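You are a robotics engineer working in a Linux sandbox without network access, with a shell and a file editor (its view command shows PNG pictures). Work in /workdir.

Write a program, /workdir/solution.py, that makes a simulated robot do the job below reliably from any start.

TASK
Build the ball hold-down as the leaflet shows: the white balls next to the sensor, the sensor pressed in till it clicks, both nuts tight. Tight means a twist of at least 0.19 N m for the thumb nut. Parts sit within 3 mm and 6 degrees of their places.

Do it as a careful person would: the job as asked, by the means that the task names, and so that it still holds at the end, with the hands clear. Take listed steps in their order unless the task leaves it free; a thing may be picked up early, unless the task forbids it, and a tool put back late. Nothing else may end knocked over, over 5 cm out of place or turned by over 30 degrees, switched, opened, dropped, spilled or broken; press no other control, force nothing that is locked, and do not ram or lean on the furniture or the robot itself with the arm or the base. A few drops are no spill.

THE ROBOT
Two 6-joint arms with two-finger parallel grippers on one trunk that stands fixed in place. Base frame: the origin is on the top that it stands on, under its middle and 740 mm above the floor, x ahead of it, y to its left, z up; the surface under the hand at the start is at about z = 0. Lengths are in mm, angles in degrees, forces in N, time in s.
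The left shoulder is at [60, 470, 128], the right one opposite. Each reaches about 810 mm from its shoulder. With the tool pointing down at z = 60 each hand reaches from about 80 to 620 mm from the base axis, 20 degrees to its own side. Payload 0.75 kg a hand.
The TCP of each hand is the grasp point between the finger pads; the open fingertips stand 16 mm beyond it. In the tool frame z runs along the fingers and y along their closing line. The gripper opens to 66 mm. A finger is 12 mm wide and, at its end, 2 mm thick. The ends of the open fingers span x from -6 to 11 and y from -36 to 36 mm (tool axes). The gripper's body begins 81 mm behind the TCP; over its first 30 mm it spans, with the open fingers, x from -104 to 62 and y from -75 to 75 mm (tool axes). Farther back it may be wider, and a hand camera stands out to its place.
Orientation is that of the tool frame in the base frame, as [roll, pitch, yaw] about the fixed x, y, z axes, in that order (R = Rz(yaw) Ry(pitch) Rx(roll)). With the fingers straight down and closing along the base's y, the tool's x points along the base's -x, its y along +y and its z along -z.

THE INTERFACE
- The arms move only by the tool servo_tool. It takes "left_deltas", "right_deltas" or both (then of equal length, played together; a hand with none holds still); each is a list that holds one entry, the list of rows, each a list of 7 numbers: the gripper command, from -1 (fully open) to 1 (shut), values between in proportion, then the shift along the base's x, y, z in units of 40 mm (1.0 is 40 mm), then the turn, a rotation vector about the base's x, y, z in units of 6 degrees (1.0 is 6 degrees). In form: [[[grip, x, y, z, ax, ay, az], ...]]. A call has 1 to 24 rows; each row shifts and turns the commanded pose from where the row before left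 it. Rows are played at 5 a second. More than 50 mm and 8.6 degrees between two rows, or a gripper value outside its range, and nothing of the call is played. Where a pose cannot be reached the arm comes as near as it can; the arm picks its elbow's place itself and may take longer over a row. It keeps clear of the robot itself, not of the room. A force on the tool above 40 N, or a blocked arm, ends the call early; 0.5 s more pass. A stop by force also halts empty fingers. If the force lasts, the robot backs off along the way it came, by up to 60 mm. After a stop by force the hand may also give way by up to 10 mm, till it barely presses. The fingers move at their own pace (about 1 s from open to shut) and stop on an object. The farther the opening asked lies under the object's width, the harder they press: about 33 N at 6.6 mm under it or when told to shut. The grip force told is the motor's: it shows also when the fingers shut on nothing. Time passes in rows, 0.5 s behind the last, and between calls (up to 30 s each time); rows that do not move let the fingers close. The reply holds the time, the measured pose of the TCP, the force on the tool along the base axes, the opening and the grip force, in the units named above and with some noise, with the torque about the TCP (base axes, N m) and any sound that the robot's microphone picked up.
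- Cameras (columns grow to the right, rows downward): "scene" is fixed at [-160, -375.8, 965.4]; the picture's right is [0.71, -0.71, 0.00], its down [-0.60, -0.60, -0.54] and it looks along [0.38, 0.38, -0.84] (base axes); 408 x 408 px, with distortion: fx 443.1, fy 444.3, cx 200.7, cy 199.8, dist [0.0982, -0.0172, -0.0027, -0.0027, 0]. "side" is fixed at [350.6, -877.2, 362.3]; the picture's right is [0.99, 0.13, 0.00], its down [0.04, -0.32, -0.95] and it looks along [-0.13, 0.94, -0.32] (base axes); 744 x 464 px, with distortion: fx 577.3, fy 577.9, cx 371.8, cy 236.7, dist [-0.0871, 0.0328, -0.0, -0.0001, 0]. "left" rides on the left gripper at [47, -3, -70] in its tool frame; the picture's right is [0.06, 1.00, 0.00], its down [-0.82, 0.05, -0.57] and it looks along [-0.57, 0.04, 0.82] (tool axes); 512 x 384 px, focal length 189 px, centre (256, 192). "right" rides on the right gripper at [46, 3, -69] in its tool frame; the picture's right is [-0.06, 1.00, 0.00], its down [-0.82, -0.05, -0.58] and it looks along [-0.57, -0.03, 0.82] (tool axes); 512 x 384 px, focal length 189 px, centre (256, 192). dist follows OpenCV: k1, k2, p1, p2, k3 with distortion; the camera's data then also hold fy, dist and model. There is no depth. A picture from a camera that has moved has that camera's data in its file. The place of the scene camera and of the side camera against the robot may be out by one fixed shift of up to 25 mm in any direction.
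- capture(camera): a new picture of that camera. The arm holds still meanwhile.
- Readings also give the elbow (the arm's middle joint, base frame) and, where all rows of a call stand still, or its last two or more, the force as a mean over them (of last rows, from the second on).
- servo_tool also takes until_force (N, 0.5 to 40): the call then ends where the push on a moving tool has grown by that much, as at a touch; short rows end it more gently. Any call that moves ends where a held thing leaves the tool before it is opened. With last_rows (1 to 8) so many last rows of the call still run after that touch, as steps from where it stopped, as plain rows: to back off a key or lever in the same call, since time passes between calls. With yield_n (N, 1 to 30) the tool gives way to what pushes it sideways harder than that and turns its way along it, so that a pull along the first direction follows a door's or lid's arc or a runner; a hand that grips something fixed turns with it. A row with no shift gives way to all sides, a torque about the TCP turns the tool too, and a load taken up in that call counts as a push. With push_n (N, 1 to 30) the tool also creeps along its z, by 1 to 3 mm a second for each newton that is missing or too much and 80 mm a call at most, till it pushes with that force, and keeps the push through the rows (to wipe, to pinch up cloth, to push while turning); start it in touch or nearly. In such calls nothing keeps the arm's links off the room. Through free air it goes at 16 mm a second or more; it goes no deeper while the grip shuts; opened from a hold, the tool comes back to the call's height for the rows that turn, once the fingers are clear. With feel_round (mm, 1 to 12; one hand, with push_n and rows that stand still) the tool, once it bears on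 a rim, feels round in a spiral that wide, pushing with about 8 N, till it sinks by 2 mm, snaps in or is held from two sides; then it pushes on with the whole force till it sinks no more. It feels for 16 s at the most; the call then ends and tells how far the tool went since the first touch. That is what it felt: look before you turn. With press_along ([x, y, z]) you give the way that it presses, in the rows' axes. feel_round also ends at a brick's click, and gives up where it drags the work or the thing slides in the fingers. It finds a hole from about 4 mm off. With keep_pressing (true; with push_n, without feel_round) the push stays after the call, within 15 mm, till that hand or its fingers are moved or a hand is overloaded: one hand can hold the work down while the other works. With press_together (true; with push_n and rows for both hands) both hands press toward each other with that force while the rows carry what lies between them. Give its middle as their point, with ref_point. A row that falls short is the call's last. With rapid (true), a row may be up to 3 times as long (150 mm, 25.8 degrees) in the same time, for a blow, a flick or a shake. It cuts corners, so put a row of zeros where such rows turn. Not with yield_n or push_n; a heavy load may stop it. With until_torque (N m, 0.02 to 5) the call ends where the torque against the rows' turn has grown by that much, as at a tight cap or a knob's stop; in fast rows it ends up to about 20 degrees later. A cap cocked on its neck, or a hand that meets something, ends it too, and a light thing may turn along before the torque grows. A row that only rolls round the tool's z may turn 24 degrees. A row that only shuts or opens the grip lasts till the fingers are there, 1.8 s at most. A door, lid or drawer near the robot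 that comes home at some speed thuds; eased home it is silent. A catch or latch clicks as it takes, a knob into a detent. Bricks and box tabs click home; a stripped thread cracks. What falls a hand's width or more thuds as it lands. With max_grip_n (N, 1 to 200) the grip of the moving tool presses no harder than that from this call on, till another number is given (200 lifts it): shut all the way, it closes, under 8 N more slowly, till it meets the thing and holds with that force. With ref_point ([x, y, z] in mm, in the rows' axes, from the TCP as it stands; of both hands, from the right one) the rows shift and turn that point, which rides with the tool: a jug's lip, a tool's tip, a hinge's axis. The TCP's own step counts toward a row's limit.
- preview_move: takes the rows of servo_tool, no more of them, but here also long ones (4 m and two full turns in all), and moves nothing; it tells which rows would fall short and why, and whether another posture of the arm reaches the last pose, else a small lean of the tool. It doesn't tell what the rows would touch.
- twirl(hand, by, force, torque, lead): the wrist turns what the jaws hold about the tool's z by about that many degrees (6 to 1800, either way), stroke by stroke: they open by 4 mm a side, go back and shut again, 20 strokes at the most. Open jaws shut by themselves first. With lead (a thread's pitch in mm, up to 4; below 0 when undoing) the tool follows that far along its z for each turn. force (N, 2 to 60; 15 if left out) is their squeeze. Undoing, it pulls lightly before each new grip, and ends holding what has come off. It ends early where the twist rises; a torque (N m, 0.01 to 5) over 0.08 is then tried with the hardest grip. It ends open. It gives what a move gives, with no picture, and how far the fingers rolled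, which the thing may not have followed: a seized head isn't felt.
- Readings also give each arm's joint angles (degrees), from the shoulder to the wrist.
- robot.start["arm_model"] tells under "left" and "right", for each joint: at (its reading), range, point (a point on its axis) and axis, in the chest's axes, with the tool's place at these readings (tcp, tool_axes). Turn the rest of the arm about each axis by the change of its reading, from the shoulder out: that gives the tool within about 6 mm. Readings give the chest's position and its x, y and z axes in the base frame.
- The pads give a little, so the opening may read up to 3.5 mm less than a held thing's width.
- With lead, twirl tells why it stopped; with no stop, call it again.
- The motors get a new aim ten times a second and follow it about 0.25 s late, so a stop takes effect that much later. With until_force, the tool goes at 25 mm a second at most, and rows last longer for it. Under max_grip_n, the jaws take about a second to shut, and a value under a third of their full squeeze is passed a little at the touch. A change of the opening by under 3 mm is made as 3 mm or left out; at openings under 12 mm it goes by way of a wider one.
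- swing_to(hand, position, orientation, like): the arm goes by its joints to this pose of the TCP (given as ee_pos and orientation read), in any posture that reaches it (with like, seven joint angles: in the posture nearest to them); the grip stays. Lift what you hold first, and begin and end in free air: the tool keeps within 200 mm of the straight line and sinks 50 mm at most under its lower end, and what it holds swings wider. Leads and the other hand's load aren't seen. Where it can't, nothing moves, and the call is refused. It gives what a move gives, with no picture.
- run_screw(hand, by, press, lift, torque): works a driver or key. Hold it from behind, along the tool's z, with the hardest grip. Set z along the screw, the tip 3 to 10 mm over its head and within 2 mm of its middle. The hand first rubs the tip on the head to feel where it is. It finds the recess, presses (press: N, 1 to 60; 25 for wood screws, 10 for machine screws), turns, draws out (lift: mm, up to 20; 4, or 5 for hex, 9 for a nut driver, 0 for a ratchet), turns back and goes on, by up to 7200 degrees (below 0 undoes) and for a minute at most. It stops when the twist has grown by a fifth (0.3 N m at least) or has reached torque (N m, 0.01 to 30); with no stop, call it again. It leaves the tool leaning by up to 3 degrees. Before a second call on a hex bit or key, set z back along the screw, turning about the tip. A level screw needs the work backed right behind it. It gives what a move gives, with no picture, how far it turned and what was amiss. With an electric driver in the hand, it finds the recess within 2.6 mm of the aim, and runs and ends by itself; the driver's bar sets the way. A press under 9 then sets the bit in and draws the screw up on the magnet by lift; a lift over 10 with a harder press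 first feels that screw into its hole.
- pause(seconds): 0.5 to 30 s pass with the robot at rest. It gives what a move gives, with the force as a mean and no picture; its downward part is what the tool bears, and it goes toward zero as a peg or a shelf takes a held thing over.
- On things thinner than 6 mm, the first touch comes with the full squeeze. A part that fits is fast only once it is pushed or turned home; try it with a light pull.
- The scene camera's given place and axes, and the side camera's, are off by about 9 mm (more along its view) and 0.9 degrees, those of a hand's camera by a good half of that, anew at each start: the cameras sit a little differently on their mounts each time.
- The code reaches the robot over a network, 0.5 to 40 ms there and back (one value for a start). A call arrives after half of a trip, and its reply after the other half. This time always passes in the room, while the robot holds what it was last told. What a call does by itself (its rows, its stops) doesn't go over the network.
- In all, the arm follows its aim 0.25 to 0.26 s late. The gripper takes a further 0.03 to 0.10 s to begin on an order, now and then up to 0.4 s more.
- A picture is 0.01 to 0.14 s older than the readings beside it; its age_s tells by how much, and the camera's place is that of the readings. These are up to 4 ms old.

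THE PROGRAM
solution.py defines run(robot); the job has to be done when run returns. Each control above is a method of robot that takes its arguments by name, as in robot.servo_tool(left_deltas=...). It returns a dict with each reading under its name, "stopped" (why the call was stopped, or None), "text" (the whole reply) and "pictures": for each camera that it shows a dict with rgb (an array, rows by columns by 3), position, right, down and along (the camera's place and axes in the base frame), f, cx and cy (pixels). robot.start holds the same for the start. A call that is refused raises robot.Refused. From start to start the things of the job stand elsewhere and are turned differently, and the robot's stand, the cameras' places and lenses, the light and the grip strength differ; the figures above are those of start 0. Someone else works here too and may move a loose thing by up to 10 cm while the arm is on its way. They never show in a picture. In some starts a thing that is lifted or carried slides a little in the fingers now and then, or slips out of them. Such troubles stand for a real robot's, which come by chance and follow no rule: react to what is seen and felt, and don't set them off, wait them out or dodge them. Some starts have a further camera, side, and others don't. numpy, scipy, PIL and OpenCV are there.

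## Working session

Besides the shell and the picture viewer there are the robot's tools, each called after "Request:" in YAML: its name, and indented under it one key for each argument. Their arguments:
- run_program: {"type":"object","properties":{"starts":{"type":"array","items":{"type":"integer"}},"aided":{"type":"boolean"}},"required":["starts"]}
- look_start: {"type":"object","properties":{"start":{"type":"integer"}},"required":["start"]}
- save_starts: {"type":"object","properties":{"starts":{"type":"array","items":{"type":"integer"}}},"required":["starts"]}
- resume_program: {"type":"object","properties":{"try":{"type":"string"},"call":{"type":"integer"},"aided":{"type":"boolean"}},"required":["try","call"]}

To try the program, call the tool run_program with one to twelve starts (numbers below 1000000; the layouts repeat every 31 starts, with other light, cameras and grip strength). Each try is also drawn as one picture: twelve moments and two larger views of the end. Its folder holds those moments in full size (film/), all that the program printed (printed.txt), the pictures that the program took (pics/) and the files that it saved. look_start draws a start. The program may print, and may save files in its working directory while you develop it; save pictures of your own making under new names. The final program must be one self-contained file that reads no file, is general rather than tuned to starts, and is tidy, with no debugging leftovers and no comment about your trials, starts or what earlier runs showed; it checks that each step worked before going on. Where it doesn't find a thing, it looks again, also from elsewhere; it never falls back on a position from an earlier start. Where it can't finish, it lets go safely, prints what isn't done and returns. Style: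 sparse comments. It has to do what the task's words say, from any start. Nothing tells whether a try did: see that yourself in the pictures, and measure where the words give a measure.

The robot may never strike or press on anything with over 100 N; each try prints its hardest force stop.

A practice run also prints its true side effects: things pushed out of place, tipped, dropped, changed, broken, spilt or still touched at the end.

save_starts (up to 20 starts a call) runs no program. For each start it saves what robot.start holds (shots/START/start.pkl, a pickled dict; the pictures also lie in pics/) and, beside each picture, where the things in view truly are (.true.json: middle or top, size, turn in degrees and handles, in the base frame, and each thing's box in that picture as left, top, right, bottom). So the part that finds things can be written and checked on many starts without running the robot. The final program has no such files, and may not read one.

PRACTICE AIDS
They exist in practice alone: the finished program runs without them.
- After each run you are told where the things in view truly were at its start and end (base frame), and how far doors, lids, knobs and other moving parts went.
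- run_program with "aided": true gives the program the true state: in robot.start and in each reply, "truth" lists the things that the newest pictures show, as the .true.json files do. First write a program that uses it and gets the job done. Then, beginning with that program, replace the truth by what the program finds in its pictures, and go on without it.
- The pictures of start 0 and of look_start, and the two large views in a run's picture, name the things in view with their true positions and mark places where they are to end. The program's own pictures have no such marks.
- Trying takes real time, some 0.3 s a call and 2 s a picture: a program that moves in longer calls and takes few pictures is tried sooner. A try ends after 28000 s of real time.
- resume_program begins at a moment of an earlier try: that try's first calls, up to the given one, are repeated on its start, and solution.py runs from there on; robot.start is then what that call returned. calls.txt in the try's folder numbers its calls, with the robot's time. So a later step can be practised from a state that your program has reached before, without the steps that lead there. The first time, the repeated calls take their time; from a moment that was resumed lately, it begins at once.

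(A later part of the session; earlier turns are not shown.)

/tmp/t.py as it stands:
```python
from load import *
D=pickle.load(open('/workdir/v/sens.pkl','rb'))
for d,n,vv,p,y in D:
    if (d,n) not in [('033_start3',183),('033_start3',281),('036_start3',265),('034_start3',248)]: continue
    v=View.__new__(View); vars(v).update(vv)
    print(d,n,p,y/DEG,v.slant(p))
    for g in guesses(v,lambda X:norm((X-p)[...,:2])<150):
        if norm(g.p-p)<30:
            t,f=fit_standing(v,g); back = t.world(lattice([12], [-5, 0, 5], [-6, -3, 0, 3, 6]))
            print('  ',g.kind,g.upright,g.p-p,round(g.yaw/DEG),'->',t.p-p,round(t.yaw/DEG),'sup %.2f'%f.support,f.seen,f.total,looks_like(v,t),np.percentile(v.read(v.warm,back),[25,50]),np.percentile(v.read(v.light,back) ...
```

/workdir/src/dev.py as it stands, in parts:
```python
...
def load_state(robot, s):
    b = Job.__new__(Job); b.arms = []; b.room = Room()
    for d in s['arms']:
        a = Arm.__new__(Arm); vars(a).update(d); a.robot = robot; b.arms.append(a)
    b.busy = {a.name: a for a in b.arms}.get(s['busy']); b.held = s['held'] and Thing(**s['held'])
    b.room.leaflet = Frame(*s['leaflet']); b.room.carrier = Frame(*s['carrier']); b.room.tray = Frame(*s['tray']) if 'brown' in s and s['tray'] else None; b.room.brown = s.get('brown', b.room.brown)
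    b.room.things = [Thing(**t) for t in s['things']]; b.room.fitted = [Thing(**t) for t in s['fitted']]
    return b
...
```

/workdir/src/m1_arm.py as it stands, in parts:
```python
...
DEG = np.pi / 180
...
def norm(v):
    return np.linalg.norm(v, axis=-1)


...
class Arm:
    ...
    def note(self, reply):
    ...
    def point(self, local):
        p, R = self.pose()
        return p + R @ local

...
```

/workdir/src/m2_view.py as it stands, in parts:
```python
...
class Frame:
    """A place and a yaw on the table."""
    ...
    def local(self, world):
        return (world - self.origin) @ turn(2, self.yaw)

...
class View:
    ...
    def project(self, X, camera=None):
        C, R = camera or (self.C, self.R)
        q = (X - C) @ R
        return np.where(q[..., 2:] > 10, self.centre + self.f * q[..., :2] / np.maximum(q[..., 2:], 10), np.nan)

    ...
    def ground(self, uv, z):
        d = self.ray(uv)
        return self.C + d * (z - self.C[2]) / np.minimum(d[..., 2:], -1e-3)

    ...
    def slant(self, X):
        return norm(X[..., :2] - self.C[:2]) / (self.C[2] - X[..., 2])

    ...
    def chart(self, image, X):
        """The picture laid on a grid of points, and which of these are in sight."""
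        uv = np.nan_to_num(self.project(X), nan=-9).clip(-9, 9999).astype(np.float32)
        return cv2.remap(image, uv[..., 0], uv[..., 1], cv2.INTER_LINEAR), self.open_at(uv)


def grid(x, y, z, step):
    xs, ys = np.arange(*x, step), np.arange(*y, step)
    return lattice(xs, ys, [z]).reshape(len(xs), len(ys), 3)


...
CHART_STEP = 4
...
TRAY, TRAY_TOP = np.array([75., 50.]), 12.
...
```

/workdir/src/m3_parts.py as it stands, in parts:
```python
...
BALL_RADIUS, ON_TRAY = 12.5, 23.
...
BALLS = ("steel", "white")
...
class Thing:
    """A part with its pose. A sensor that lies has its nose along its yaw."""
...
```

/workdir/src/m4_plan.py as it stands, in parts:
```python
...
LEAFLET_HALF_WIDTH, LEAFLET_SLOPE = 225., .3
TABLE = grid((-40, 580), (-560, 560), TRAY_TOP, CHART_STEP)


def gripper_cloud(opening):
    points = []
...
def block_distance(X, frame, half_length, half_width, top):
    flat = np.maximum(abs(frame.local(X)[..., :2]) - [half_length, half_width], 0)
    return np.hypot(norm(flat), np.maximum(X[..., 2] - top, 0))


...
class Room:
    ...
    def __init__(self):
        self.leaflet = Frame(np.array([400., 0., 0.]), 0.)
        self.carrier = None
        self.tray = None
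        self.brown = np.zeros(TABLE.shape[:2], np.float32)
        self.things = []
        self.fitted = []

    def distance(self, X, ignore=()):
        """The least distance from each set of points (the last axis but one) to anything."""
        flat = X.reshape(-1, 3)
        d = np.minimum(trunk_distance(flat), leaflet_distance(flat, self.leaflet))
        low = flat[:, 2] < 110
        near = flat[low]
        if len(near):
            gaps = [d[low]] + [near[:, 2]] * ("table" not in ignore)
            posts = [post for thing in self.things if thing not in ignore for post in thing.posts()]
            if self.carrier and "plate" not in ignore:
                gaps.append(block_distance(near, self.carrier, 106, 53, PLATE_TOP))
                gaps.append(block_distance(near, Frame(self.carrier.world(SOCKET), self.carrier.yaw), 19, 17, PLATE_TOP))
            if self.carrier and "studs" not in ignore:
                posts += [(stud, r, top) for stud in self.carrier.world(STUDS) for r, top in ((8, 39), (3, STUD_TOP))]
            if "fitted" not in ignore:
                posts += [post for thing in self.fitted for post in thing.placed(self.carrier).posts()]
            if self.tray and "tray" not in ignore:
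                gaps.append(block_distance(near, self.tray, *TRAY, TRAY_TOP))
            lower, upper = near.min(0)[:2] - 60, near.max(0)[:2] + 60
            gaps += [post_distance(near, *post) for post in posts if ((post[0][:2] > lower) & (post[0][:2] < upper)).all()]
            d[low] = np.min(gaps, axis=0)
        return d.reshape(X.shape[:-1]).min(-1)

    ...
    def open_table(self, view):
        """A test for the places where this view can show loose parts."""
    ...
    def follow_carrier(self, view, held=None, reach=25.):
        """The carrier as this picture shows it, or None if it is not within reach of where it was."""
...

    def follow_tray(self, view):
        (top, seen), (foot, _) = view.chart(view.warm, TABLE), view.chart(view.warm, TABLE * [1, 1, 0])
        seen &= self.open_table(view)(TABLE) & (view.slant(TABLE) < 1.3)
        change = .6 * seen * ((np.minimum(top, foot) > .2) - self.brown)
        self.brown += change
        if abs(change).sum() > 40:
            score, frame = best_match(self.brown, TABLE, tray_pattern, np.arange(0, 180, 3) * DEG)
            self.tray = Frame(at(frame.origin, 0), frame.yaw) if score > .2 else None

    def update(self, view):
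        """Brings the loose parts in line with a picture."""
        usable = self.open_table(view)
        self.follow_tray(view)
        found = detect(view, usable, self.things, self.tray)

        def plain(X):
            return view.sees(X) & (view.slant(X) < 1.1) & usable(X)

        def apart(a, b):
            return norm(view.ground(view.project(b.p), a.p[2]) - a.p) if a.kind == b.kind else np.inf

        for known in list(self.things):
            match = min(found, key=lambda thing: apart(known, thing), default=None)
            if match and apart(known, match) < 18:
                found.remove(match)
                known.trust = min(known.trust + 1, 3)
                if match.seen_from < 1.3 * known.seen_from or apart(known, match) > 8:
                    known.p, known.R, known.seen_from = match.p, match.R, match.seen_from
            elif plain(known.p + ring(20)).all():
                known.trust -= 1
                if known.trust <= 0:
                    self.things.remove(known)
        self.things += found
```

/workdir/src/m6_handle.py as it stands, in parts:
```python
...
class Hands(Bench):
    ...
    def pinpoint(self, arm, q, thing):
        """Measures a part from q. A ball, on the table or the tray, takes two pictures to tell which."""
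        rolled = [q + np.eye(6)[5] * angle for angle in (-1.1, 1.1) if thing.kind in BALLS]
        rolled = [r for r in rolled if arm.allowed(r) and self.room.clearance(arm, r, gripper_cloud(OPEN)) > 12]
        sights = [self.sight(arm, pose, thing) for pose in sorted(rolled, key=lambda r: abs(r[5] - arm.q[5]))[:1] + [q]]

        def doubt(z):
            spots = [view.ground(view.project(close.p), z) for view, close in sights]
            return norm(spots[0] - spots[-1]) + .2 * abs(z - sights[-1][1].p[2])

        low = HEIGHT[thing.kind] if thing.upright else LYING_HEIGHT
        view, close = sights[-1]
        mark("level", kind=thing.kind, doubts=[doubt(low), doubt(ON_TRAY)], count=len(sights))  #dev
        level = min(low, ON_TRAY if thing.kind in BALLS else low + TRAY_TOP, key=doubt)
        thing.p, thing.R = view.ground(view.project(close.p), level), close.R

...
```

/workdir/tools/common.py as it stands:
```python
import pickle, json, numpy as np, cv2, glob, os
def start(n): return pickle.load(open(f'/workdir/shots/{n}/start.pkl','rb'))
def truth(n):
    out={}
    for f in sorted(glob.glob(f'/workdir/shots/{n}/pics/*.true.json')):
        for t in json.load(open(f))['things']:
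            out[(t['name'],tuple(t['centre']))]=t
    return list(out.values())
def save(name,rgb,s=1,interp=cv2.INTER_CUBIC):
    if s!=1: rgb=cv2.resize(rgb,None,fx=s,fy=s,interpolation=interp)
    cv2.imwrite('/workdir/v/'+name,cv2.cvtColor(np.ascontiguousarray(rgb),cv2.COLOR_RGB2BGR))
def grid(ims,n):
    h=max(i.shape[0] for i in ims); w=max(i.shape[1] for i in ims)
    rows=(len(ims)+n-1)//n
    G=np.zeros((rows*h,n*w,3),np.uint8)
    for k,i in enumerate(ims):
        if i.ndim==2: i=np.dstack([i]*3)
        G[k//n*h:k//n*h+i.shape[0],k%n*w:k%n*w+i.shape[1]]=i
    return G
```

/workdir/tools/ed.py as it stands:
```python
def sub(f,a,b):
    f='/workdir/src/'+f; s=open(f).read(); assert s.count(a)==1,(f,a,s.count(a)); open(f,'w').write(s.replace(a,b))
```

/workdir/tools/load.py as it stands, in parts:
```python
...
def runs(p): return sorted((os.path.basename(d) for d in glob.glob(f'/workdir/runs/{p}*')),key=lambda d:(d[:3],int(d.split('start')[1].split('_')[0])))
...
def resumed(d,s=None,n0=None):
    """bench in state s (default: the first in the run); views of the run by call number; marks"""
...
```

```bash
cd /workdir; cat src/dev.py tools/load.py tools/ed.py tools/ck.py
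```

```text
# ================================================================ dev harness
import pickle as _pk, time as _time, traceback as _tb
np.set_printoptions(suppress=True, linewidth=200, precision=1)
def _pack(r):
    r = dict(r); r.pop('text', None) if len(r.get('text', '')) < 0 else None
    r['pictures'] = {k: {**p, 'rgb': cv2.imencode('.png', p['rgb'])[1]} for k, p in (r.get('pictures') or {}).items()}
    return r
class Proxy:
    def __init__(s, robot):
        global mark; mark = s.mark
        s._r = robot; s.start = robot.start; s.Refused = robot.Refused; s.log = [('start', {}, _pack(robot.start))]; s.n = globals().get("CALL0", 0); s.truth = robot.start.get('truth')
    def __getattr__(s, name):
        if name.startswith('_'): raise AttributeError(name)
        def call(**k):
            r = getattr(s._r, name)(**k); s.n += 1; s.log.append((name, k, _pack(r)))
            if r.get('truth'): s.truth = r['truth']
            return r
        return call
    def mark(s, tag, **k): s.log.append(('mark', dict(tag=tag, n=s.n, **k), {}))
    def save(s): _pk.dump(s.log, open('log.pkl', 'wb'))
def dump_state(b):
    th = lambda t: dict(vars(t)); fr = lambda f: (f.origin, f.yaw)
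    return _pk.loads(_pk.dumps(dict(arms=[{k: v for k, v in vars(a).items() if k not in ('robot', 'reply')} for a in b.arms], busy=b.busy and b.busy.name, held=b.held and th(b.held),
        leaflet=fr(b.room.leaflet), carrier=fr(b.room.carrier), tray=b.room.tray and fr(b.room.tray), brown=b.room.brown, things=[th(t) for t in b.room.things], fitted=[th(t) for t in b.room.fitted])))
def load_state(robot, s):
    b = Job.__new__(Job); b.arms = []; b.room = Room()
    for d in s['arms']:
        a = Arm.__new__(Arm); vars(a).update(d); a.robot = robot; b.arms.append(a)
    b.busy = {a.name: a for a in b.arms}.get(s['busy']); b.held = s['held'] and Thing(**s['held'])
    b.room.leaflet = Frame(*s['leaflet']); b.room.carrier = Frame(*s['carrier']); b.room.tray = Frame(*s['tray']) if 'brown' in s and s['tray'] else None; b.room.brown = s.get('brown', b.room.brown)
    b.room.things = [Thing(**t) for t in s['things']]; b.room.fitted = [Thing(**t) for t in s['fitted']]
    return b
def short(r): return {k: (np.round(v, 2).tolist() if not isinstance(v, (str, type(None))) else v) for k, v in r.items() if k not in ('pictures', 'truth', 'text') and not any(w in k for w in ('joint', 'elbow', 'chest', 'ee_pos', 'orient'))}
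def said(r): return ' | '.join(l for l in r['text'].split('\n') if not l.startswith(('left_', 'right_', 'chest', 'clock')))[:400]
def tr(robot, *names): print('  truth', [(t['name'], t['centre'], t['yaw'], t['tilt']) for t in robot.truth or [] if any(n in t['name'] for n in names)])
def log(*a): print(' ', ROBOT.n, *a, file=open('log.txt', 'a'))
def truths(name): return ' '.join('[%d %d %d y%d t%d]' % (*t['centre'], t['yaw'], t['tilt']) for t in ROBOT.truth or [] if name in t['name'])
_run = run
def run(robot):
    global ROBOT, Job
    ROBOT = Proxy(robot)
    if 'STATE' in globals():
        job = load_state(ROBOT, STATE); job.sensor_clicked = True; rest = job.steps()[FIRST_STEP:]; job.steps = lambda: rest; Job = lambda robot: job
    try: _run(ROBOT)
    except Exception: _tb.print_exc()
    finally: ROBOT.save()
from common import *
tile=grid
import time
exec(''.join(open(f).read() for f in sorted(glob.glob('/workdir/src/m[0-9]_*.py'))))
mark=lambda *a,**k:None
dump_state=lambda b:None
np.set_printoptions(suppress=True,linewidth=220,precision=2)
def unpack(r):
    r=dict(r); r['pictures']={k:{**p,'rgb':cv2.imdecode(p['rgb'],1)} for k,p in r.get('pictures',{}).items()}; return r
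class R_: pass
def load(d):
    L=pickle.load(open(f'/workdir/runs/{d}/log.pkl','rb')); r=R_(); r.start=unpack(L[0][2]); r.log=L
    r.arms={h:Arm(r,h) for h in('left','right')}; r.views=[a.view_of(r.start['pictures'][h]) for h,a in r.arms.items()]; r.truth={}; n=0
    for v in r.views: v.moved=np.zeros(6); v.age=0; v.n=0
    for name,k,rep in L:
        if name not in('start','mark'): n+=1
        for t in rep.get('truth') or []: r.truth[(t['name'],tuple(t['centre']))]=t
        if name=='capture':
            if k['camera'] in r.arms:
                a=r.arms[k['camera']]; p=unpack(rep)['pictures'][a.name]; v=a.view_of(p); v.moved=v.reading-(a.q-a.offset); v.age=p['age_s']; v.n=n; v.truth=rep.get('truth'); r.views.append(v)
        elif 'clock' in rep:
            for a in r.arms.values(): a.note(rep)
    r.truth=list(r.truth.values())
    c=[t for t in r.truth if t['name']=='ball carrier']
    if c: c=c[0]; yaw=c['yaw']*DEG; r.carrier=Frame(at(np.array(c['centre'])-19.5*turn(2,yaw)[:,0],26),yaw)
    return r
def runs(p): return sorted((os.path.basename(d) for d in glob.glob(f'/workdir/runs/{p}*')),key=lambda d:(d[:3],int(d.split('start')[1].split('_')[0])))
def calibrated(d):
    f=f'/workdir/v/cal_{d}.pkl'
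    if os.path.exists(f): x,fr=pickle.load(open(f,'rb')); r=load(d); [a.recalibrate(y) for a,y in zip(r.arms.values(),x)]; r.found=Frame(*fr)
    else:
        r=load(d); S=[]
        for v in r.views[:24]:
            sc,fr=spot_plate(v); si=fr and plate_sighting(v,fr.facing(r.carrier.yaw))
            if si: S.append(si)
        r.found,mis=calibrate(list(r.arms.values()),S,r.carrier); print(d,mis.round(1),r.found.origin-r.carrier.origin)
        pickle.dump(([np.r_[a.offset,a.mount[0]-a.drawn_mount[0],log_rot(a.drawn_mount[1].T@a.mount[1])] for a in r.arms.values()],(r.found.origin,r.found.yaw)),open(f,'wb'))
    for v in r.views: v.place()
    return r
def old005():
    L=pickle.load(open('/workdir/runs/005_start0/log.pkl','rb')); r=R_(); r.start=start(0); r.arms={h:Arm(r,h) for h in('left','right')}; V={}; S=[]
    r.carrier=Frame(np.array([332,59.5,26.]),-90*DEG)
    for e in L:
        if e['kind']=='cap' and e['h'] in r.arms:
            a=r.arms[e['h']]; a.note(e['r']); v=V[e['n']]=a.view_of(e['pictures'][e['h']]); sc,fr=spot_plate(v); si=fr and plate_sighting(v,fr.facing(r.carrier.yaw))
            if si: S.append(si)
    r.found,mis=calibrate(list(r.arms.values()),S,r.carrier)
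    for v in V.values(): v.place()
    r.V=V; return r
def overlay(v,outl,c,half=45,s=4,img=None):
    u=v.project(c); x0,y0=int(u[0])-half,int(u[1])-half
    im=v.rgb if img is None else np.dstack([np.clip(img,0,255).astype(np.uint8)]*3)
    im=cv2.warpAffine(im,np.array([[s,0,-x0*s],[0,s,-y0*s]],float),(2*half*s,2*half*s),flags=cv2.INTER_CUBIC); im=np.clip(im*1.25,0,255).astype(np.uint8)
    for o in outl:
        a,b,t,n=hull_walk(o)
        for p in ((o[a]*(1-t)+o[b]*t)-[x0,y0])*s: cv2.circle(im,(int(round(p[0])),int(round(p[1]))),1,(255,0,0),-1)
    return im
def loaded(d):
    """a run with its calibration as the program had it"""
    r=load(d); s=[k['state'] for n,k,_ in r.log if n=='mark' and k['tag']=='state'][0]
    for a,x in zip(r.arms.values(),s['arms']): a.q=a.q-a.offset+x['offset']; a.offset=x['offset']; a.mount=x['mount']
    for v in r.views: v.place()
    r.state=s; r.found=Frame(*s['carrier']); r.V={v.n:v for v in r.views}; return r
def label(im,t): im=np.ascontiguousarray(im).copy(); cv2.putText(im,str(t),(3,14),0,.5,(255,255,0)); return im
def pics(d,crop=None,s=1,gain=1.3,last=None,cols=4,name='a.png'):
    L=pickle.load(open(f'/workdir/runs/{d}/log.pkl','rb')); n=0; ims=[]
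    for nm,k,rep in L:
        if nm not in('start','mark'): n+=1
        if nm=='capture':
            im=list(unpack(rep)['pictures'].values())[0]['rgb']
            if crop: im=im[crop[1]:crop[3],crop[0]:crop[2]]
            ims.append((n,cv2.resize(np.clip(im*gain,0,255).astype(np.uint8),None,fx=s,fy=s,interpolation=cv2.INTER_CUBIC)))
    if last is not None: ims=[x for x in ims if x[0] in last] if isinstance(last,(list,tuple,range)) else ims[-last:]
    save(name,tile([label(i,n) for n,i in ims],cols))
exec(open('/workdir/src/dev.py').read()); log=lambda *a:None; np.set_printoptions(suppress=True,linewidth=220,precision=2)
def state_of(d,i=-1): return [k['state'] for n,k,_ in pickle.load(open(f'/workdir/runs/{d}/log.pkl','rb')) if n=='mark' and 'state' in k][i]
def resumed(d,s=None,n0=None):
    """bench in state s (default: the first in the run); views of the run by call number; marks"""
    L=pickle.load(open(f'/workdir/runs/{d}/log.pkl','rb')); b=load_state(None,s or state_of(d,0)); b.V={}; b.marks=[]; b.replies={}; n=n0 or 0
    for nm,k,rep in L:
        if nm=='mark': b.marks.append(k); continue
        if nm=='start': continue
        n+=1; b.replies[n]=(nm,k,rep)
        if nm=='capture':
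            for a in b.arms:
                if a.name==k['camera']: b.V[n]=a.view_of(unpack(rep)['pictures'][a.name]); b.V[n].truth=rep.get('truth')
        elif 'clock' in rep:
            for a in b.arms: a.note(rep)
    return b
def calls(d,lo,hi,b=None,names=()):
    b=b or resumed(d); ms={}
    for m in b.marks: ms.setdefault(m['n'],[]).append(m)
    for n in range(lo,hi+1):
        if n not in b.replies: break
        nm,k,rep=b.replies[n]
        if nm=='servo_tool':
            h='left' if 'left_deltas' in k else 'right'; a=b.arms[h=='right']; a.note(rep); p,R=a.pose()
            print(n,h[0],len(k[h+'_deltas'][0]),*[f'{x}={y}' for x,y in k.items() if 'deltas' not in x and 'along' not in x],'tips',np.round(p+R@[3,0,16],1),'tilt %.0f'%(np.arccos(-R[2,2])/DEG),'F',rep[h+'_wrist_force'],'w',rep[h+'_gripper_width'],rep.get('heard') or '',rep['stopped'] or '',*[(t['centre'],t['tilt']) for t in rep.get('truth') or [] if any(x in t['name'] for x in names)])
        else: print(n,nm,*k.values())
        for m in [m for m in ms.get(n,[]) if m['tag']!='plate']: print('     ',*[f'{x}={np.round(y,2) if not isinstance(y,(str,dict,bool,np.bool_)) and y is not None else y}' for x,y in m.items() if x not in('state','held','n')])
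def show(b,ns,crop=None,s=1,cols=3,gain=1.3):
    ims=[]
    for n in ns:
        if n in b.V:
            im=b.V[n].rgb
            if crop: im=im[crop[1]:crop[3],crop[0]:crop[2]]
            ims.append(label(cv2.resize(np.clip(im*gain,0,255).astype(np.uint8),None,fx=s,fy=s,interpolation=cv2.INTER_CUBIC),n))
    save('a.png',tile(ims,min(cols,len(ims))))
def state_at(d,n): return [k['state'] for nm,k,_ in pickle.load(open(f'/workdir/runs/{d}/log.pkl','rb')) if nm=='mark' and 'state' in k and k['n']<=n][-1]
def sub(f,a,b):
    f='/workdir/src/'+f; s=open(f).read(); assert s.count(a)==1,(f,a,s.count(a)); open(f,'w').write(s.replace(a,b))
# usage: ck.py RUN [index of mark with a state, default last] -> src/ck.py
import sys,pickle,base64,zlib
L=pickle.load(open(f'/workdir/runs/{sys.argv[1]}/log.pkl','rb')); M=[k for n,k,_ in L if n=='mark' and 'state' in k]
k=M[int(sys.argv[2]) if len(sys.argv)>2 else -1]
open('/workdir/src/ck.py','w').write('import base64, zlib\nSTATE = _pk.loads(zlib.decompress(base64.b64decode(%r)))\nCALL0 = %d\n'%(base64.b64encode(zlib.compress(pickle.dumps(k['state']))).decode(),k['n']))
print([(m['tag'],m.get('kind'),m['n']) for m in M],'-> call',k['n'])
```

```bash
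cd /workdir
cd tools; cat > bx.py <<'E'
from load import *
ims=[]
for d in runs('037')+runs('036'):
    b=resumed(d); out=[]
    for side in (1,-1):
        X=grid((520,720),(430,520),0,CHART_STEP)*[1,side,1]; fr=[]
        best=None
        for n,v in b.V.items():
            if n>90: break
            (light,seen),(warm,_)=v.chart(v.light,X),v.chart(v.warm,X)
            seen&=v.slant(X)<2.2
            bare=(seen&(abs(warm)<.12)&(light<1.3)).sum(1)>.7*np.maximum(seen.sum(1),.5*X.shape[1])
            k=np.argmin(np.r_[bare,False]); 
            if k: fr.append((n,int(X[k-1,0,0]),bool(k<len(bare) and seen[k].mean()>.5)))
        out.append(fr)
    print(d,*[' '.join('%d%s'%(f[1],'' if f[2] else '?') for f in fr)+' |' for fr in out])
E
python bx.py
```

```text
037_start39 580 580 580 | 564 568 |
037_start40 616? 620 620 620 | 616 616? |
037_start41 532? 552? 612 616 | 612 592? |
037_start42 548? 584 580 584 | 568 520? 532? 540? |
037_start43 548? 608 600? 608 560? 616 | 620 536? 620 616 624 552? 620 588? 620 620 |
037_start44 528? 572 568 572 | 568 568 |
037_start45 528? 600? 620 524? | 616 540? 616? 556? |
037_start47 604? 616 532? | 616 540? 616? 596? |
037_start48 544? 624 628 | 616 548? 532? |
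037_start49 540? 592? 620 628 616 548? 620 524? | 624 548? 580? 624 624 624 540? 544? 624 |
037_start50 568 564 528? 568 | 568 580? 564 |
037_start51 588? 628 | 624 588? 540? 612? |
036_start1 560? 568 568 | 572 528? 552? 524? |
036_start2 624 628 | 616 540? 540? 608? |
036_start3 612? 616 528? 612 | 616 552? 544? 556? |
036_start4 588? 616 528? 580? | 620 592? 536? 616 |
036_start5 548? 548? 616 624 | 628 536? 608? 624 624 |
036_start6 528? 616? 620 592? 620 | 616 576? 616 |
036_start7 580? 612? 588? | 616? 552? |
036_start15 620 | 616 568? 608 |
```

View /workdir/start0/pics/000_scene.png

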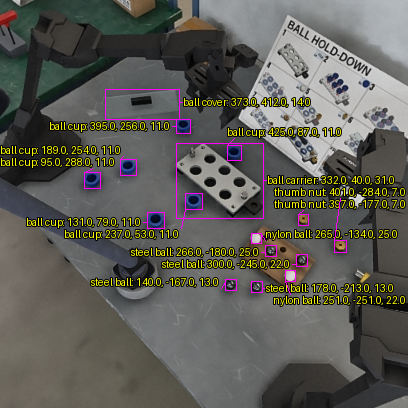

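```bash
cd /workdir/tools; cat > e.py <<'E'
from ed import sub
sub('m4_plan.py','''TABLE = grid((-40, 580), (-560, 560), TRAY_TOP, CHART_STEP)
''','''TABLE = grid((-40, 580), (-560, 560), TRAY_TOP, CHART_STEP)
FAR_CORNER = grid((520, 720), (430, 520), 0, CHART_STEP)
BOX_MIDDLE, BOX_HALF, BOX_TOP = 470., 125., 90.
''')
sub('m4_plan.py','''        self.tray = None
''','''        self.tray = None
        self.box_fronts = {1: 520., -1: 520.}
''')
sub('m4_plan.py','''        low = flat[:, 2] < 110
''','''        for side, front in self.box_fronts.items():
            box = Frame(np.array([front + BOX_HALF, side * BOX_MIDDLE, 0]))
            d = np.minimum(d, block_distance(flat, box, BOX_HALF, BOX_HALF, BOX_TOP))
        low = flat[:, 2] < 110
''')
sub('m4_plan.py','''    def update(self, view):
        """Brings the loose parts in line with a picture."""
        usable = self.open_table(view)
        self.follow_tray(view)
''','''    def follow_boxes(self, view):
        """The table's far corners count as taken up by boxes, from where the bare table is seen to end."""
        for side in self.box_fronts:
            X = FAR_CORNER * [1, side, 1]
            (light, seen), (warm, _) = view.chart(view.light, X), view.chart(view.warm, X)
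            seen &= view.slant(X) < 2.2
            bare = (seen & (abs(warm) < .12) & (light < 1.3)).sum(1) > .7 * np.maximum(seen.sum(1), X.shape[1] / 2)
            self.box_fronts[side] = max(self.box_fronts[side], X[0, 0, 0] + CHART_STEP * (np.cumprod(bare).sum() - 2))

    def update(self, view):
        """Brings the loose parts in line with a picture."""
        usable = self.open_table(view)
        self.follow_tray(view)
        self.follow_boxes(view)
''')
sub('dev.py',"brown=b.room.brown,","brown=b.room.brown, boxes=b.room.box_fronts,")
sub('dev.py',"b.room.brown = s.get('brown', b.room.brown)","b.room.brown = s.get('brown', b.room.brown); b.room.box_fronts = s.get('boxes', b.room.box_fronts)")
sub('m6_handle.py','''        level = min(low, ON_TRAY if thing.kind in BALLS else low + TRAY_TOP, key=doubt)
''','''        if thing.kind in BALLS:
            level = min(low, ON_TRAY, key=doubt)
        else:
            level = low + TRAY_TOP * self.room.on_tray(view.ground(view.project(close.p), low + TRAY_TOP))
''')
sub('m4_plan.py','''    def follow_tray(self, view):
''','''    def on_tray(self, p):
        return bool(self.tray) and bool((abs(self.tray.local(p)[:2]) < TRAY).all())

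    def follow_tray(self, view):
''')
E
python e.py; cat plan.py
```

```text
from load import *
import sys,collections
NM={'ball cup':'cup','steel ball':'steel','nylon ball':'white','thumb nut':'nut','ball cover':'cover'}
class Sim(Job):
    def travel(s,arm,goal,load=None):
        if s.busy not in (None,arm): s.travel(s.busy,s.home(s.busy))
        s.busy=arm; c=gripper_cloud(arm.opening); s.room.route(arm,goal,c if load is None else np.vstack([c,load])); arm.q=arm.meant=goal
    def overlook(s,*a): raise DeadEnd('no plan')
    def pick(s,plan):
        arm,t,R=plan.arm,plan.thing,plan.pick; arm.opening=OPEN; s.picks+=1
        s.travel(arm,arm.ik(t.p-R@plan.seat+HOVER*UP,R)); s.room.forget(t); s.held,s.plan=Thing(t.kind,plan.seat,R.T@t.R),plan; arm.opening=0; arm.width=WIDTH[t.kind]
        s.tilts.append((t.kind,round(np.arccos(-R[2,2])/DEG)))
    def set_down(s,plan):
        R=s.carry(plan); t=Thing(s.held.kind,plan.goal.p,R@s.held.R,trust=2); t.R=turn(2,t.yaw)@(LYING if plan.goal.lying else np.eye(3)); s.room.things.append(t); s.held=None
def states():
    f='/workdir/v/states.pkl'; S=pickle.load(open(f,'rb')) if os.path.exists(f) else {}
    for d in runs('0'):
        n=int(d.split('start')[1].split('_')[0])%31
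        if n in S or not(int(d[:3])>=32 or d[:3]=='008'): continue
        if d[:3]=='008':
            r=calibrated(d); b=Job.__new__(Job); b.arms=list(r.arms.values()); b.busy=b.arms[1]; b.room=room=Room(); room.carrier=toward_bracket(r.found,r.views); room.leaflet=spot_leaflet(r.views,r.found); V=r.views[2:]
        else:
            try: b=resumed(d)
            except Exception: continue
            room=b.room; room.things=[]; V=list(b.V.values())[:22]
        for v in V: room.follow_tray(v)
        for v in V: room.update(v)
        S[n]=dump_state(b); pickle.dump(S,open(f,'wb'))
    return S
def simulate(st,seed,kinds=PLACES):
    b=load_state(None,pickle.loads(pickle.dumps(st))); b.__class__=Sim; b.picks=0; b.tilts=[]; rng=np.random.default_rng(seed)
    for a in b.arms: a.q=a.meant=b.home(a)
    if seed:
        for t in b.room.things:
            if t.kind in('sensor','nut','cover') or rng.random()<.3:
                for _ in range(30):
                    o=Thing(t.kind,t.p+at(rng.normal(0,45,2).clip(-75,75),0),turn(2,rng.uniform(0,6.3))@t.R)
                    if t.kind in BALLS: o.p[2]=12.5
                    if all(b.room.distance(at(p,8)[None],(t,'table'))>r+15 for p,r,_ in o.posts()): t.p,t.R=o.p,o.R; break
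    for kind in PLACES:
        while b.vacant(kind):
            if kind not in kinds:
                b.room.things=[t for t in b.room.things if t.kind!=kind]; b.room.fitted.append(Thing(kind,np.array(b.vacant(kind)[0]),np.eye(3))); continue
            try:
                plan=b.fetch(kind,b.goals(kind)); b.carry(plan); b.held=None; b.room.fitted.append(Thing(kind,np.array(plan.goal.place),np.eye(3)))
            except Trouble as e:
                return b,'%s %s leaflet %s'%(e,[(t.p.round().tolist(),b.room.leaflet.local(t.p).round().tolist()[:2],round(t.yaw/DEG)) for t in b.room.things if t.kind==kind][:2],(b.room.leaflet.origin.round(),round(b.room.leaflet.yaw/DEG)))
    sw=[max(np.ptp(b.sweep(a,at(p,52)))/DEG for a in b.arms) for p in b.room.carrier.world(STUDS)]
    return b,'ok sweeps %s'%np.round(sw)
if __name__=='__main__':
    for n,st in sorted(states().items()):
        for seed in eval(sys.argv[1]):
            t=time.time(); b,r=simulate(st,seed and seed*100+n,sys.argv[2].split(',') if len(sys.argv)>2 else PLACES)
            if not seed or not r.startswith('ok'): print(n,seed,b.picks,'%.0fs'%(time.time()-t),r,flush=True)
```

```bash
cd /workdir/tools; rm -f ../v/states.pkl; cat t.py; (python plan.py '[0]' > ../v/plan0.txt 2>&1 &) ; python t.py 2>&1 | head -90
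```

```text
from load import *
import re
for d in runs('036')+runs('037'):
    b=resumed(d); downs={}
    for l in open(f'/workdir/runs/{d}/log.txt'):
        if ' down nut' in l: downs[int(l.split()[0])]=[np.array(x.split(),float) for x in re.findall(r'\[([^\]]*)\]',l)]
    F=[m for m in b.marks if m['tag']=='fetched' and m['kind']=='nut']
    for m,nx in zip(F,[x['n'] for x in F[1:]]+[9999]):
        ds=[(n,t) for n,t in downs.items() if m['n']<n<nx]
        if not ds or d=='037_start51' and m['n']>330: continue
        H=[x for x in b.marks if x['tag']=='hand' and m['n']<x['n']<ds[-1][0]]; cl=[x for x in b.marks if x['tag']=='close' and x['n']<m['n']][-1]
        v=b.V[H[0]['n']]; q=v.reading+v.arm.offset; h0=H[0]['held']; tilt=np.arctan2(h0['R'][0,2],-h0['R'][2,2])/DEG
        tot=H[-1]['held']['p']+H[-1]['x'][:3]-h0['p']
        print(d[1:3]+d[9:].rjust(3),m['arm'][0],'tilt %3.0f bend %3.0f'%(tilt,(q[2]-v.arm.crank)/DEG),'close z %4.1f'%cl['p'][2],'first',H[0]['x'][:3].round(1),'total',tot.round(1),'tries',len(ds),'ok' if ds[-1][1][-1][2]<-6 else 'NO', 'end',ds[-1][1][-1][:2],'| 1st',ds[0][1][0][:2],ds[0][1][1][:2])
36  1 r tilt   0 bend  69 close z 11.6 first [ 0.1 -0.2  0.3] total [ 0.1 -0.2  0.3] tries 1 ok end [-0.1 -0.3] | 1st [-0.  -0.1] [-0.6 -0.3]
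36  1 l tilt -20 bend 110 close z 12.0 first [ 0.3  0.1 -4.1] total [ 0.3  0.1 -4.1] tries 1 ok end [4.6 0.4] | 1st [-1.1 -0.1] [0.8 0.3]
36  2 r tilt   0 bend  82 close z  9.7 first [-0.5  0.1  3.2] total [0.1 0.2 1.4] tries 4 ok end [-1.3  0.4] | 1st [-0.2 -0.3] [1.1 0.1]
36  2 r tilt -20 bend  49 close z  8.9 first [-0.   0.2  2. ] total [-0.   0.2  2. ] tries 1 ok end [ 4.3 -0.9] | 1st [-1.7 -0.3] [ 2.3 -1.2]
36  3 r tilt   0 bend  57 close z  7.8 first [-0.7 -0.3  0.9] total [-0.7 -0.3  0.9] tries 1 ok end [0.1 0.1] | 1st [0.2 0.4] [0.2 0.3]
36  3 l tilt  -0 bend  84 close z  9.3 first [ 0.7 -0.1 -2. ] total [ 0.7 -0.1 -2. ] tries 1 ok end [ 1.2 -0.7] | 1st [ 0.5 -0.1] [ 0.4 -0.5]
36  4 r tilt   0 bend  71 close z 10.7 first [ 0.  -0.3 -0.3] total [ 0.  -0.3 -0.3] tries 1 ok end [-0.5 -0.2] | 1st [ 0.3 -0.1] [-0.8 -0.2]
36  4 r tilt -20 bend  33 close z 11.8 first [ 0.5 -0.1 -0.2] total [ 0.5 -0.1 -0.2] tries 1 ok end [ 4.9 -0.4] | 1st [-1.5  0.4] [ 3.3 -0.8]
36  5 r tilt  -0 bend  77 close z 12.6 first [ 0.9 -0.2 -1.6] total [ 0.9 -0.2 -1.6] tries 1 ok end [-0.4 -1.7] | 1st [ 0.4 -0.3] [0.4 0.2]
36  5 r tilt -20 bend  54 close z 12.1 first [ 0.7  0.  -3.4] total [ 3.2 -0.1 -7.7] tries 6 NO end [-1.2 -0.1] | 1st [-1.7  0.4] [-1.  -0.6]
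36  5 l tilt -10 bend  46 close z  9.2 first [ 1.4  0.5 -0.2] total [ 1.4  0.5 -0.2] tries 1 ok end [1.8 0.2] | 1st [-0.3 -0.1] [1.6 0. ]
36  6 r tilt   0 bend  62 close z 10.0 first [-0.6 -0.1 -0.3] total [-0.6 -0.1 -0.3] tries 1 ok end [ 0.3 -0.4] | 1st [ 0.1 -0.1] [ 0.4 -0.6]
36  6 r tilt -20 bend  52 close z 10.9 first [ 1.3  0.1 -2.3] total [ 1.6 -0.1 -3. ] tries 3 ok end [4.7 0.4] | 1st [-0.6 -0.5] [-0.2 -0.5]
36  7 r tilt   0 bend  58 close z 12.7 first [ 0.9 -1.  -1.3] total [ 0.9 -1.  -1.3] tries 1 ok end [ 0.2 -0.7] | 1st [0.3 0.5] [ 0.5 -0.5]
36  7 l tilt  -0 bend  96 close z 10.7 first [-0.5 -0.3 -0.2] total [-0.5 -0.3 -0.2] tries 1 ok end [-1.  -0.2] | 1st [0.  0.3] [-0.7  0.2]
37 39 r tilt   0 bend  66 close z  9.6 first [-1.2 -0.1  1.7] total [-1.2 -0.1  1.7] tries 1 ok end [-0.7 -0.2] | 1st [-0.  -0.5] [-1.  -0.2]
37 39 r tilt -20 bend  18 close z  8.4 first [ 0.8  0.  -0.6] total [ 1.3 -0.  -1.2] tries 3 ok end [ 5.1 -0.1] | 1st [-1.2  0.4] [-1.3  0.6]
37 40 r tilt  -0 bend  57 close z 10.7 first [ 0.3 -0.1  0.5] total [ 0.3 -0.1  0.5] tries 1 ok end [-0.   0.3] | 1st [0.5 0.3] [-0.1  0.4]
37 40 l tilt -20 bend 109 close z 10.4 first [ 0.3 -0.2 -1.1] total [ 0.3 -0.2 -1.1] tries 1 ok end [2.9 0.5] | 1st [ 0.1 -0.2] [1.1 0.3]
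37 41 r tilt  -0 bend  71 close z  8.9 first [-0.6 -0.5  0.5] total [-0.6 -0.5  0.5] tries 1 ok end [-1.3 -0.1] | 1st [-0.2  0.4] [-1.2 -0. ]
37 41 r tilt -20 bend  25 close z  9.8 first [ 1.4 -0.5 -2.1] total [ 1.9 -0.4 -3.1] tries 6 NO end [-2.9  0.1] | 1st [-1.2 -0.4] [-0.9 -0.3]
37 41 l tilt  -0 bend  87 close z  7.0 first [-1.4 -0.5  1.5] total [-1.4 -0.5  1.5] tries 1 ok end [-0.5 -0.3] | 1st [0.4 0.2] [-0.5 -0.1]
37 43 r tilt   0 bend  53 close z 11.6 first [ 0.7 -0.6 -0.5] total [ 0.7 -0.6 -0.5] tries 1 ok end [-1.2  0.6] | 1st [0.1 0.4] [0.6 0.1]
37 43 r tilt -20 bend  29 close z 12.1 first [ 0.5 -0.6 -3.2] total [ 2.2 -0.4 -5.8] tries 6 NO end [-1.4 -0.4] | 1st [-1.4 -0.2] [-1.  -0.6]
37 43 l tilt  -0 bend  64 close z 10.2 first [ 0.6  0.1 -1. ] total [ 0.6  0.1 -1. ] tries 1 ok end [0.1 0.2] | 1st [ 0.6 -0.1] [0.8 0.6]
37 44 r tilt   0 bend  65 close z  9.1 first [-0.8  0.6  2.4] total [-0.8  0.6  2.4] tries 1 ok end [0.6 0.2] | 1st [-0.1  0.2] [0.5 0.2]
37 44 l tilt -10 bend 104 close z 10.2 first [-0.7 -0.1 -0.6] total [-0.5 -0.2 -1.2] tries 3 ok end [-1.2 -1.4] | 1st [0.1 1.5] [1.8 1. ]
37 45 r tilt   0 bend  64 close z 11.9 first [-0.4  0.5  0.3] total [-0.4  0.5  0.3] tries 1 ok end [-0.1 -0.4] | 1st [-0.3 -0.2] [-0.2 -0.1]
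37 45 r tilt -20 bend  30 close z 10.1 first [ 0.5  0.4 -0.5] total [ 0.5  0.4 -0.5] tries 1 ok end [ 4.9 -0. ] | 1st [-1.  -0.1] [ 2.  -0.1]
37 47 r tilt   0 bend  49 close z 10.1 first [-0.3 -0.1  1. ] total [-0.3 -0.1  1. ] tries 1 ok end [-1.  -0.5] | 1st [-0.  -0.3] [-0.9 -0.6]
37 47 l tilt   0 bend  82 close z 10.4 first [ 1.  -0.1 -3. ] total [ 1.  -0.1 -3. ] tries 1 ok end [-0.9  0.2] | 1st [ 0.7 -0.4] [-0.6 -0.1]
37 48 r tilt  -0 bend  69 close z 11.5 first [-0.3  0.   0.1] total [-0.3  0.   0.1] tries 1 ok end [-0.4 -0. ] | 1st [ 0.4 -0.2] [-0.5 -0.2]
37 48 r tilt -20 bend  31 close z 10.9 first [-0.2  0.1  1. ] total [-0.2  0.1  1. ] tries 1 ok end [3.9 0.1] | 1st [-1.3 -0.4] [3.9 0.1]
37 49 r tilt   0 bend  71 close z  6.0 first [-0.5 -2.1  3.7] total [-0.5 -2.1  3.7] tries 1 ok end [-0. -0.] | 1st [-0.2  0.3] [-0.   0.4]
37 49 l tilt  -0 bend  75 close z  7.8 first [-1.   0.  -0.9] total [-0.9  0.  -1. ] tries 2 ok end [-1.8 -0.7] | 1st [0.  0.3] [1.  0.3]
37 50 r tilt  -0 bend  61 close z 10.3 first [ 0.9 -0.4 -1.5] total [ 0.9 -0.4 -1.5] tries 1 ok end [0.3 0. ] | 1st [-0.3  0. ] [ 0.1 -0.2]
37 50 r tilt -20 bend  51 close z 10.6 first [ 1.2 -0.2 -3.1] total [ 1.2 -0.2 -3.1] tries 1 ok end [4.4 0.1] | 1st [-0.6  0.3] [1.3 0.7]
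37 51 r tilt  -0 bend  74 close z 11.0 first [-0.1 -0.1  0.5] total [-0.1 -0.1  0.5] tries 1 ok end [-0.   0.5] | 1st [-0.1  0.5] [0.3 0.4]
```

```bash
cd /workdir/tools; cat > nk.py <<'E'
from load import *
rows=[]
for d in runs('036')+runs('037'):
    b=resumed(d)
    F=[m for m in b.marks if m['tag']=='fetched' and m['kind']=='nut']
    for m,nx in zip(F,[x['n'] for x in F[1:]]+[9999]):
        if d=='037_start51' and m['n']>330: continue
        H=[x for x in b.marks if x['tag']=='hand' and m['n']<x['n']<nx]
        if not H: continue
        cl=[x for x in b.marks if x['tag']=='close' and x['n']<m['n']][-1]
        h=H[0]; v=b.V[h['n']]; st=load_state(None,m['state']); room=st.room; held=Thing(**h['held'])
        car=room.follow_carrier(v,held)
        T=v.truth or []; p,R=v.tool; prior=p+R@held.p; fit=prior+R@h['x'][:3]
        nuts=[t for t in T if 'nut' in t['name']]; t=min(nuts,key=lambda t:norm(np.array(t['centre'])-prior),default=None)
        # true z averaged over the calls up to the first touch
        dz=[]
        for n in range(m['n'],h['n']+3):
            nm,k,rep=b.replies[n]
            if nm=='servo_tool' and rep.get('truth') and n>=h['n']-2:
                a=v.arm; a.note(rep); P=a.point(held.p); tt=min([t for t in rep['truth'] if 'nut' in t['name']],key=lambda t:norm(np.array(t['centre'])-P),default=None)
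                if tt and norm(np.array(tt['centre'])-P)<12: dz.append(tt['centre'][2]-P[2])
        if not dz or car is None: print(d,'none'); continue
        true_rel=np.mean(dz)+(car.p[2]-26)   # where the nut is, in the camera's world, over the prior
        tilt=np.arccos(-R[2,2])/DEG
        rows.append(dict(d=d,n=h['n'],cn=cl['n'],tilt=tilt,true=true_rel,fit=(fit-prior)[2],close=cl['p'][2]-7,carz=car.p[2]-26,held=h['held'],k=len(dz),st=m['state']))
        print(d[1:3]+d[9:].rjust(3),m['arm'][0],'tilt %3.0f'%tilt,'close %4.1f carz %4.1f | true over prior %4.1f (%d) fit over prior %4.1f  err %4.1f'%(cl['p'][2]-7,car.p[2]-26,true_rel,len(dz),(fit-prior)[2],(fit-prior)[2]-true_rel))
pickle.dump(rows,open('/workdir/v/nk.pkl','wb'))
for sel in (lambda r:r['tilt']<6, lambda r:r['tilt']>6):
    R=[r for r in rows if sel(r)]; g=lambda k:np.array([r[k] for r in R])
    print(len(R),'prior err',(-g('true')).mean(),g('true').std(),'fit err',(g('fit')-g('true')).mean(),(g('fit')-g('true')).std())
    A=np.c_[g('fit'),g('close'),np.ones(len(R))]; c=np.linalg.lstsq(A,g('true'),rcond=None)[0]; print('  true ~ fit,close,1',c,(A@c-g('true')).std())
E
python nk.py
```

```text
36  1 r tilt   0 close  4.6 carz -0.2 | true over prior  0.4 (4) fit over prior -0.3  err -0.7
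36  1 l tilt  20 close  5.0 carz -0.9 | true over prior  1.8 (4) fit over prior  3.8  err  2.0
36  2 r tilt   0 close  2.7 carz -0.3 | true over prior -1.8 (4) fit over prior -3.2  err -1.4
36  2 r tilt  20 close  1.9 carz -1.0 | true over prior -2.7 (4) fit over prior -1.9  err  0.8
36  3 r tilt   1 close  0.8 carz -1.2 | true over prior -0.5 (4) fit over prior -0.9  err -0.4
36  3 l tilt   0 close  2.3 carz -0.7 | true over prior -0.9 (4) fit over prior  2.0  err  2.9
36  4 r tilt   0 close  3.7 carz -0.6 | true over prior  1.4 (4) fit over prior  0.3  err -1.0
36  4 r tilt  20 close  4.8 carz -1.4 | true over prior -1.4 (4) fit over prior -0.0  err  1.3
36  5 r tilt   0 close  5.6 carz -0.5 | true over prior  1.6 (4) fit over prior  1.6  err -0.0
36  5 r tilt  20 close  5.1 carz -0.0 | true over prior  2.0 (4) fit over prior  3.0  err  1.0
36  5 l tilt  10 close  2.2 carz -1.5 | true over prior -1.4 (4) fit over prior -0.0  err  1.4
36  6 r tilt   0 close  3.0 carz -0.6 | true over prior  1.2 (4) fit over prior  0.3  err -0.9
36  6 r tilt  20 close  3.9 carz -0.4 | true over prior  0.7 (3) fit over prior  1.7  err  1.0
36  7 r tilt   0 close  5.7 carz  0.6 | true over prior  1.3 (4) fit over prior  1.3  err -0.1
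36  7 l tilt   0 close  3.7 carz -1.1 | true over prior  0.5 (4) fit over prior  0.2  err -0.3
37 39 r tilt   0 close  2.6 carz -0.6 | true over prior -0.1 (4) fit over prior -1.7  err -1.6
37 39 r tilt  20 close  1.4 carz  0.0 | true over prior -0.5 (4) fit over prior  0.3  err  0.8
37 40 r tilt   0 close  3.7 carz -0.5 | true over prior -0.6 (4) fit over prior -0.5  err  0.1
37 40 l tilt  20 close  3.4 carz -1.4 | true over prior -1.5 (4) fit over prior  0.9  err  2.4
37 41 r tilt   0 close  1.9 carz -0.8 | true over prior -0.1 (4) fit over prior -0.5  err -0.4
37 41 r tilt  19 close  2.8 carz -0.3 | true over prior -0.4 (4) fit over prior  1.6  err  1.9
37 41 l tilt   0 close  0.0 carz -0.9 | true over prior -0.3 (4) fit over prior -1.5  err -1.2
37 43 r tilt   0 close  4.6 carz  0.4 | true over prior  0.4 (4) fit over prior  0.5  err  0.2
37 43 r tilt  20 close  5.1 carz -1.3 | true over prior  1.6 (4) fit over prior  2.9  err  1.2
37 43 l tilt   0 close  3.2 carz -1.3 | true over prior  0.1 (4) fit over prior  1.0  err  0.9
37 44 r tilt   0 close  2.1 carz -0.9 | true over prior -1.6 (4) fit over prior -2.4  err -0.7
37 44 l tilt  10 close  3.2 carz -0.2 | true over prior  1.2 (4) fit over prior  0.7  err -0.5
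37 45 r tilt   0 close  4.9 carz -0.4 | true over prior  1.0 (4) fit over prior -0.3  err -1.3
37 45 r tilt  20 close  3.1 carz -1.5 | true over prior -1.0 (4) fit over prior  0.3  err  1.3
37 47 r tilt   0 close  3.1 carz -0.8 | true over prior -0.8 (4) fit over prior -1.0  err -0.2
37 47 l tilt   0 close  3.4 carz -1.8 | true over prior  1.5 (4) fit over prior  3.0  err  1.5
37 48 r tilt   0 close  4.5 carz -0.2 | true over prior  0.6 (4) fit over prior -0.1  err -0.8
37 48 r tilt  20 close  3.9 carz  0.1 | true over prior -0.7 (4) fit over prior -0.9  err -0.2
37 49 r tilt   0 close  6.1 carz -0.7 | true over prior -11.0 (4) fit over prior -12.2  err -1.2
37 49 r tilt   0 close -1.0 carz -0.8 | true over prior -2.8 (4) fit over prior -3.7  err -0.9
37 49 r tilt  22 close  9.4 carz -1.1 | true over prior -9.2 (4) fit over prior -9.4  err -0.2
37 49 l tilt   0 close  0.8 carz  0.1 | true over prior  1.7 (4) fit over prior  0.9  err -0.9
37 50 r tilt   0 close  3.3 carz -0.3 | true over prior  0.4 (4) fit over prior  1.5  err  1.1
37 50 r tilt  20 close  3.6 carz -0.7 | true over prior  0.3 (4) fit over prior  2.5  err  2.2
37 51 r tilt   0 close  4.0 carz -1.1 | true over prior -0.9 (4) fit over prior -0.5  err  0.4
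25 prior err 0.37376815732720403 2.443806968948748 fit err -0.27544721534482436 1.0144474519209314
  true ~ fit,close,1 [ 0.81 -0.06  0.34] 0.8645931537778317
15 prior err 0.7384180480659989 2.6143844243999497 fit err 1.0986966720672722 0.8493463868793045
  true ~ fit,close,1 [ 0.84 -0.02 -0.98] 0.7014708800431526
```

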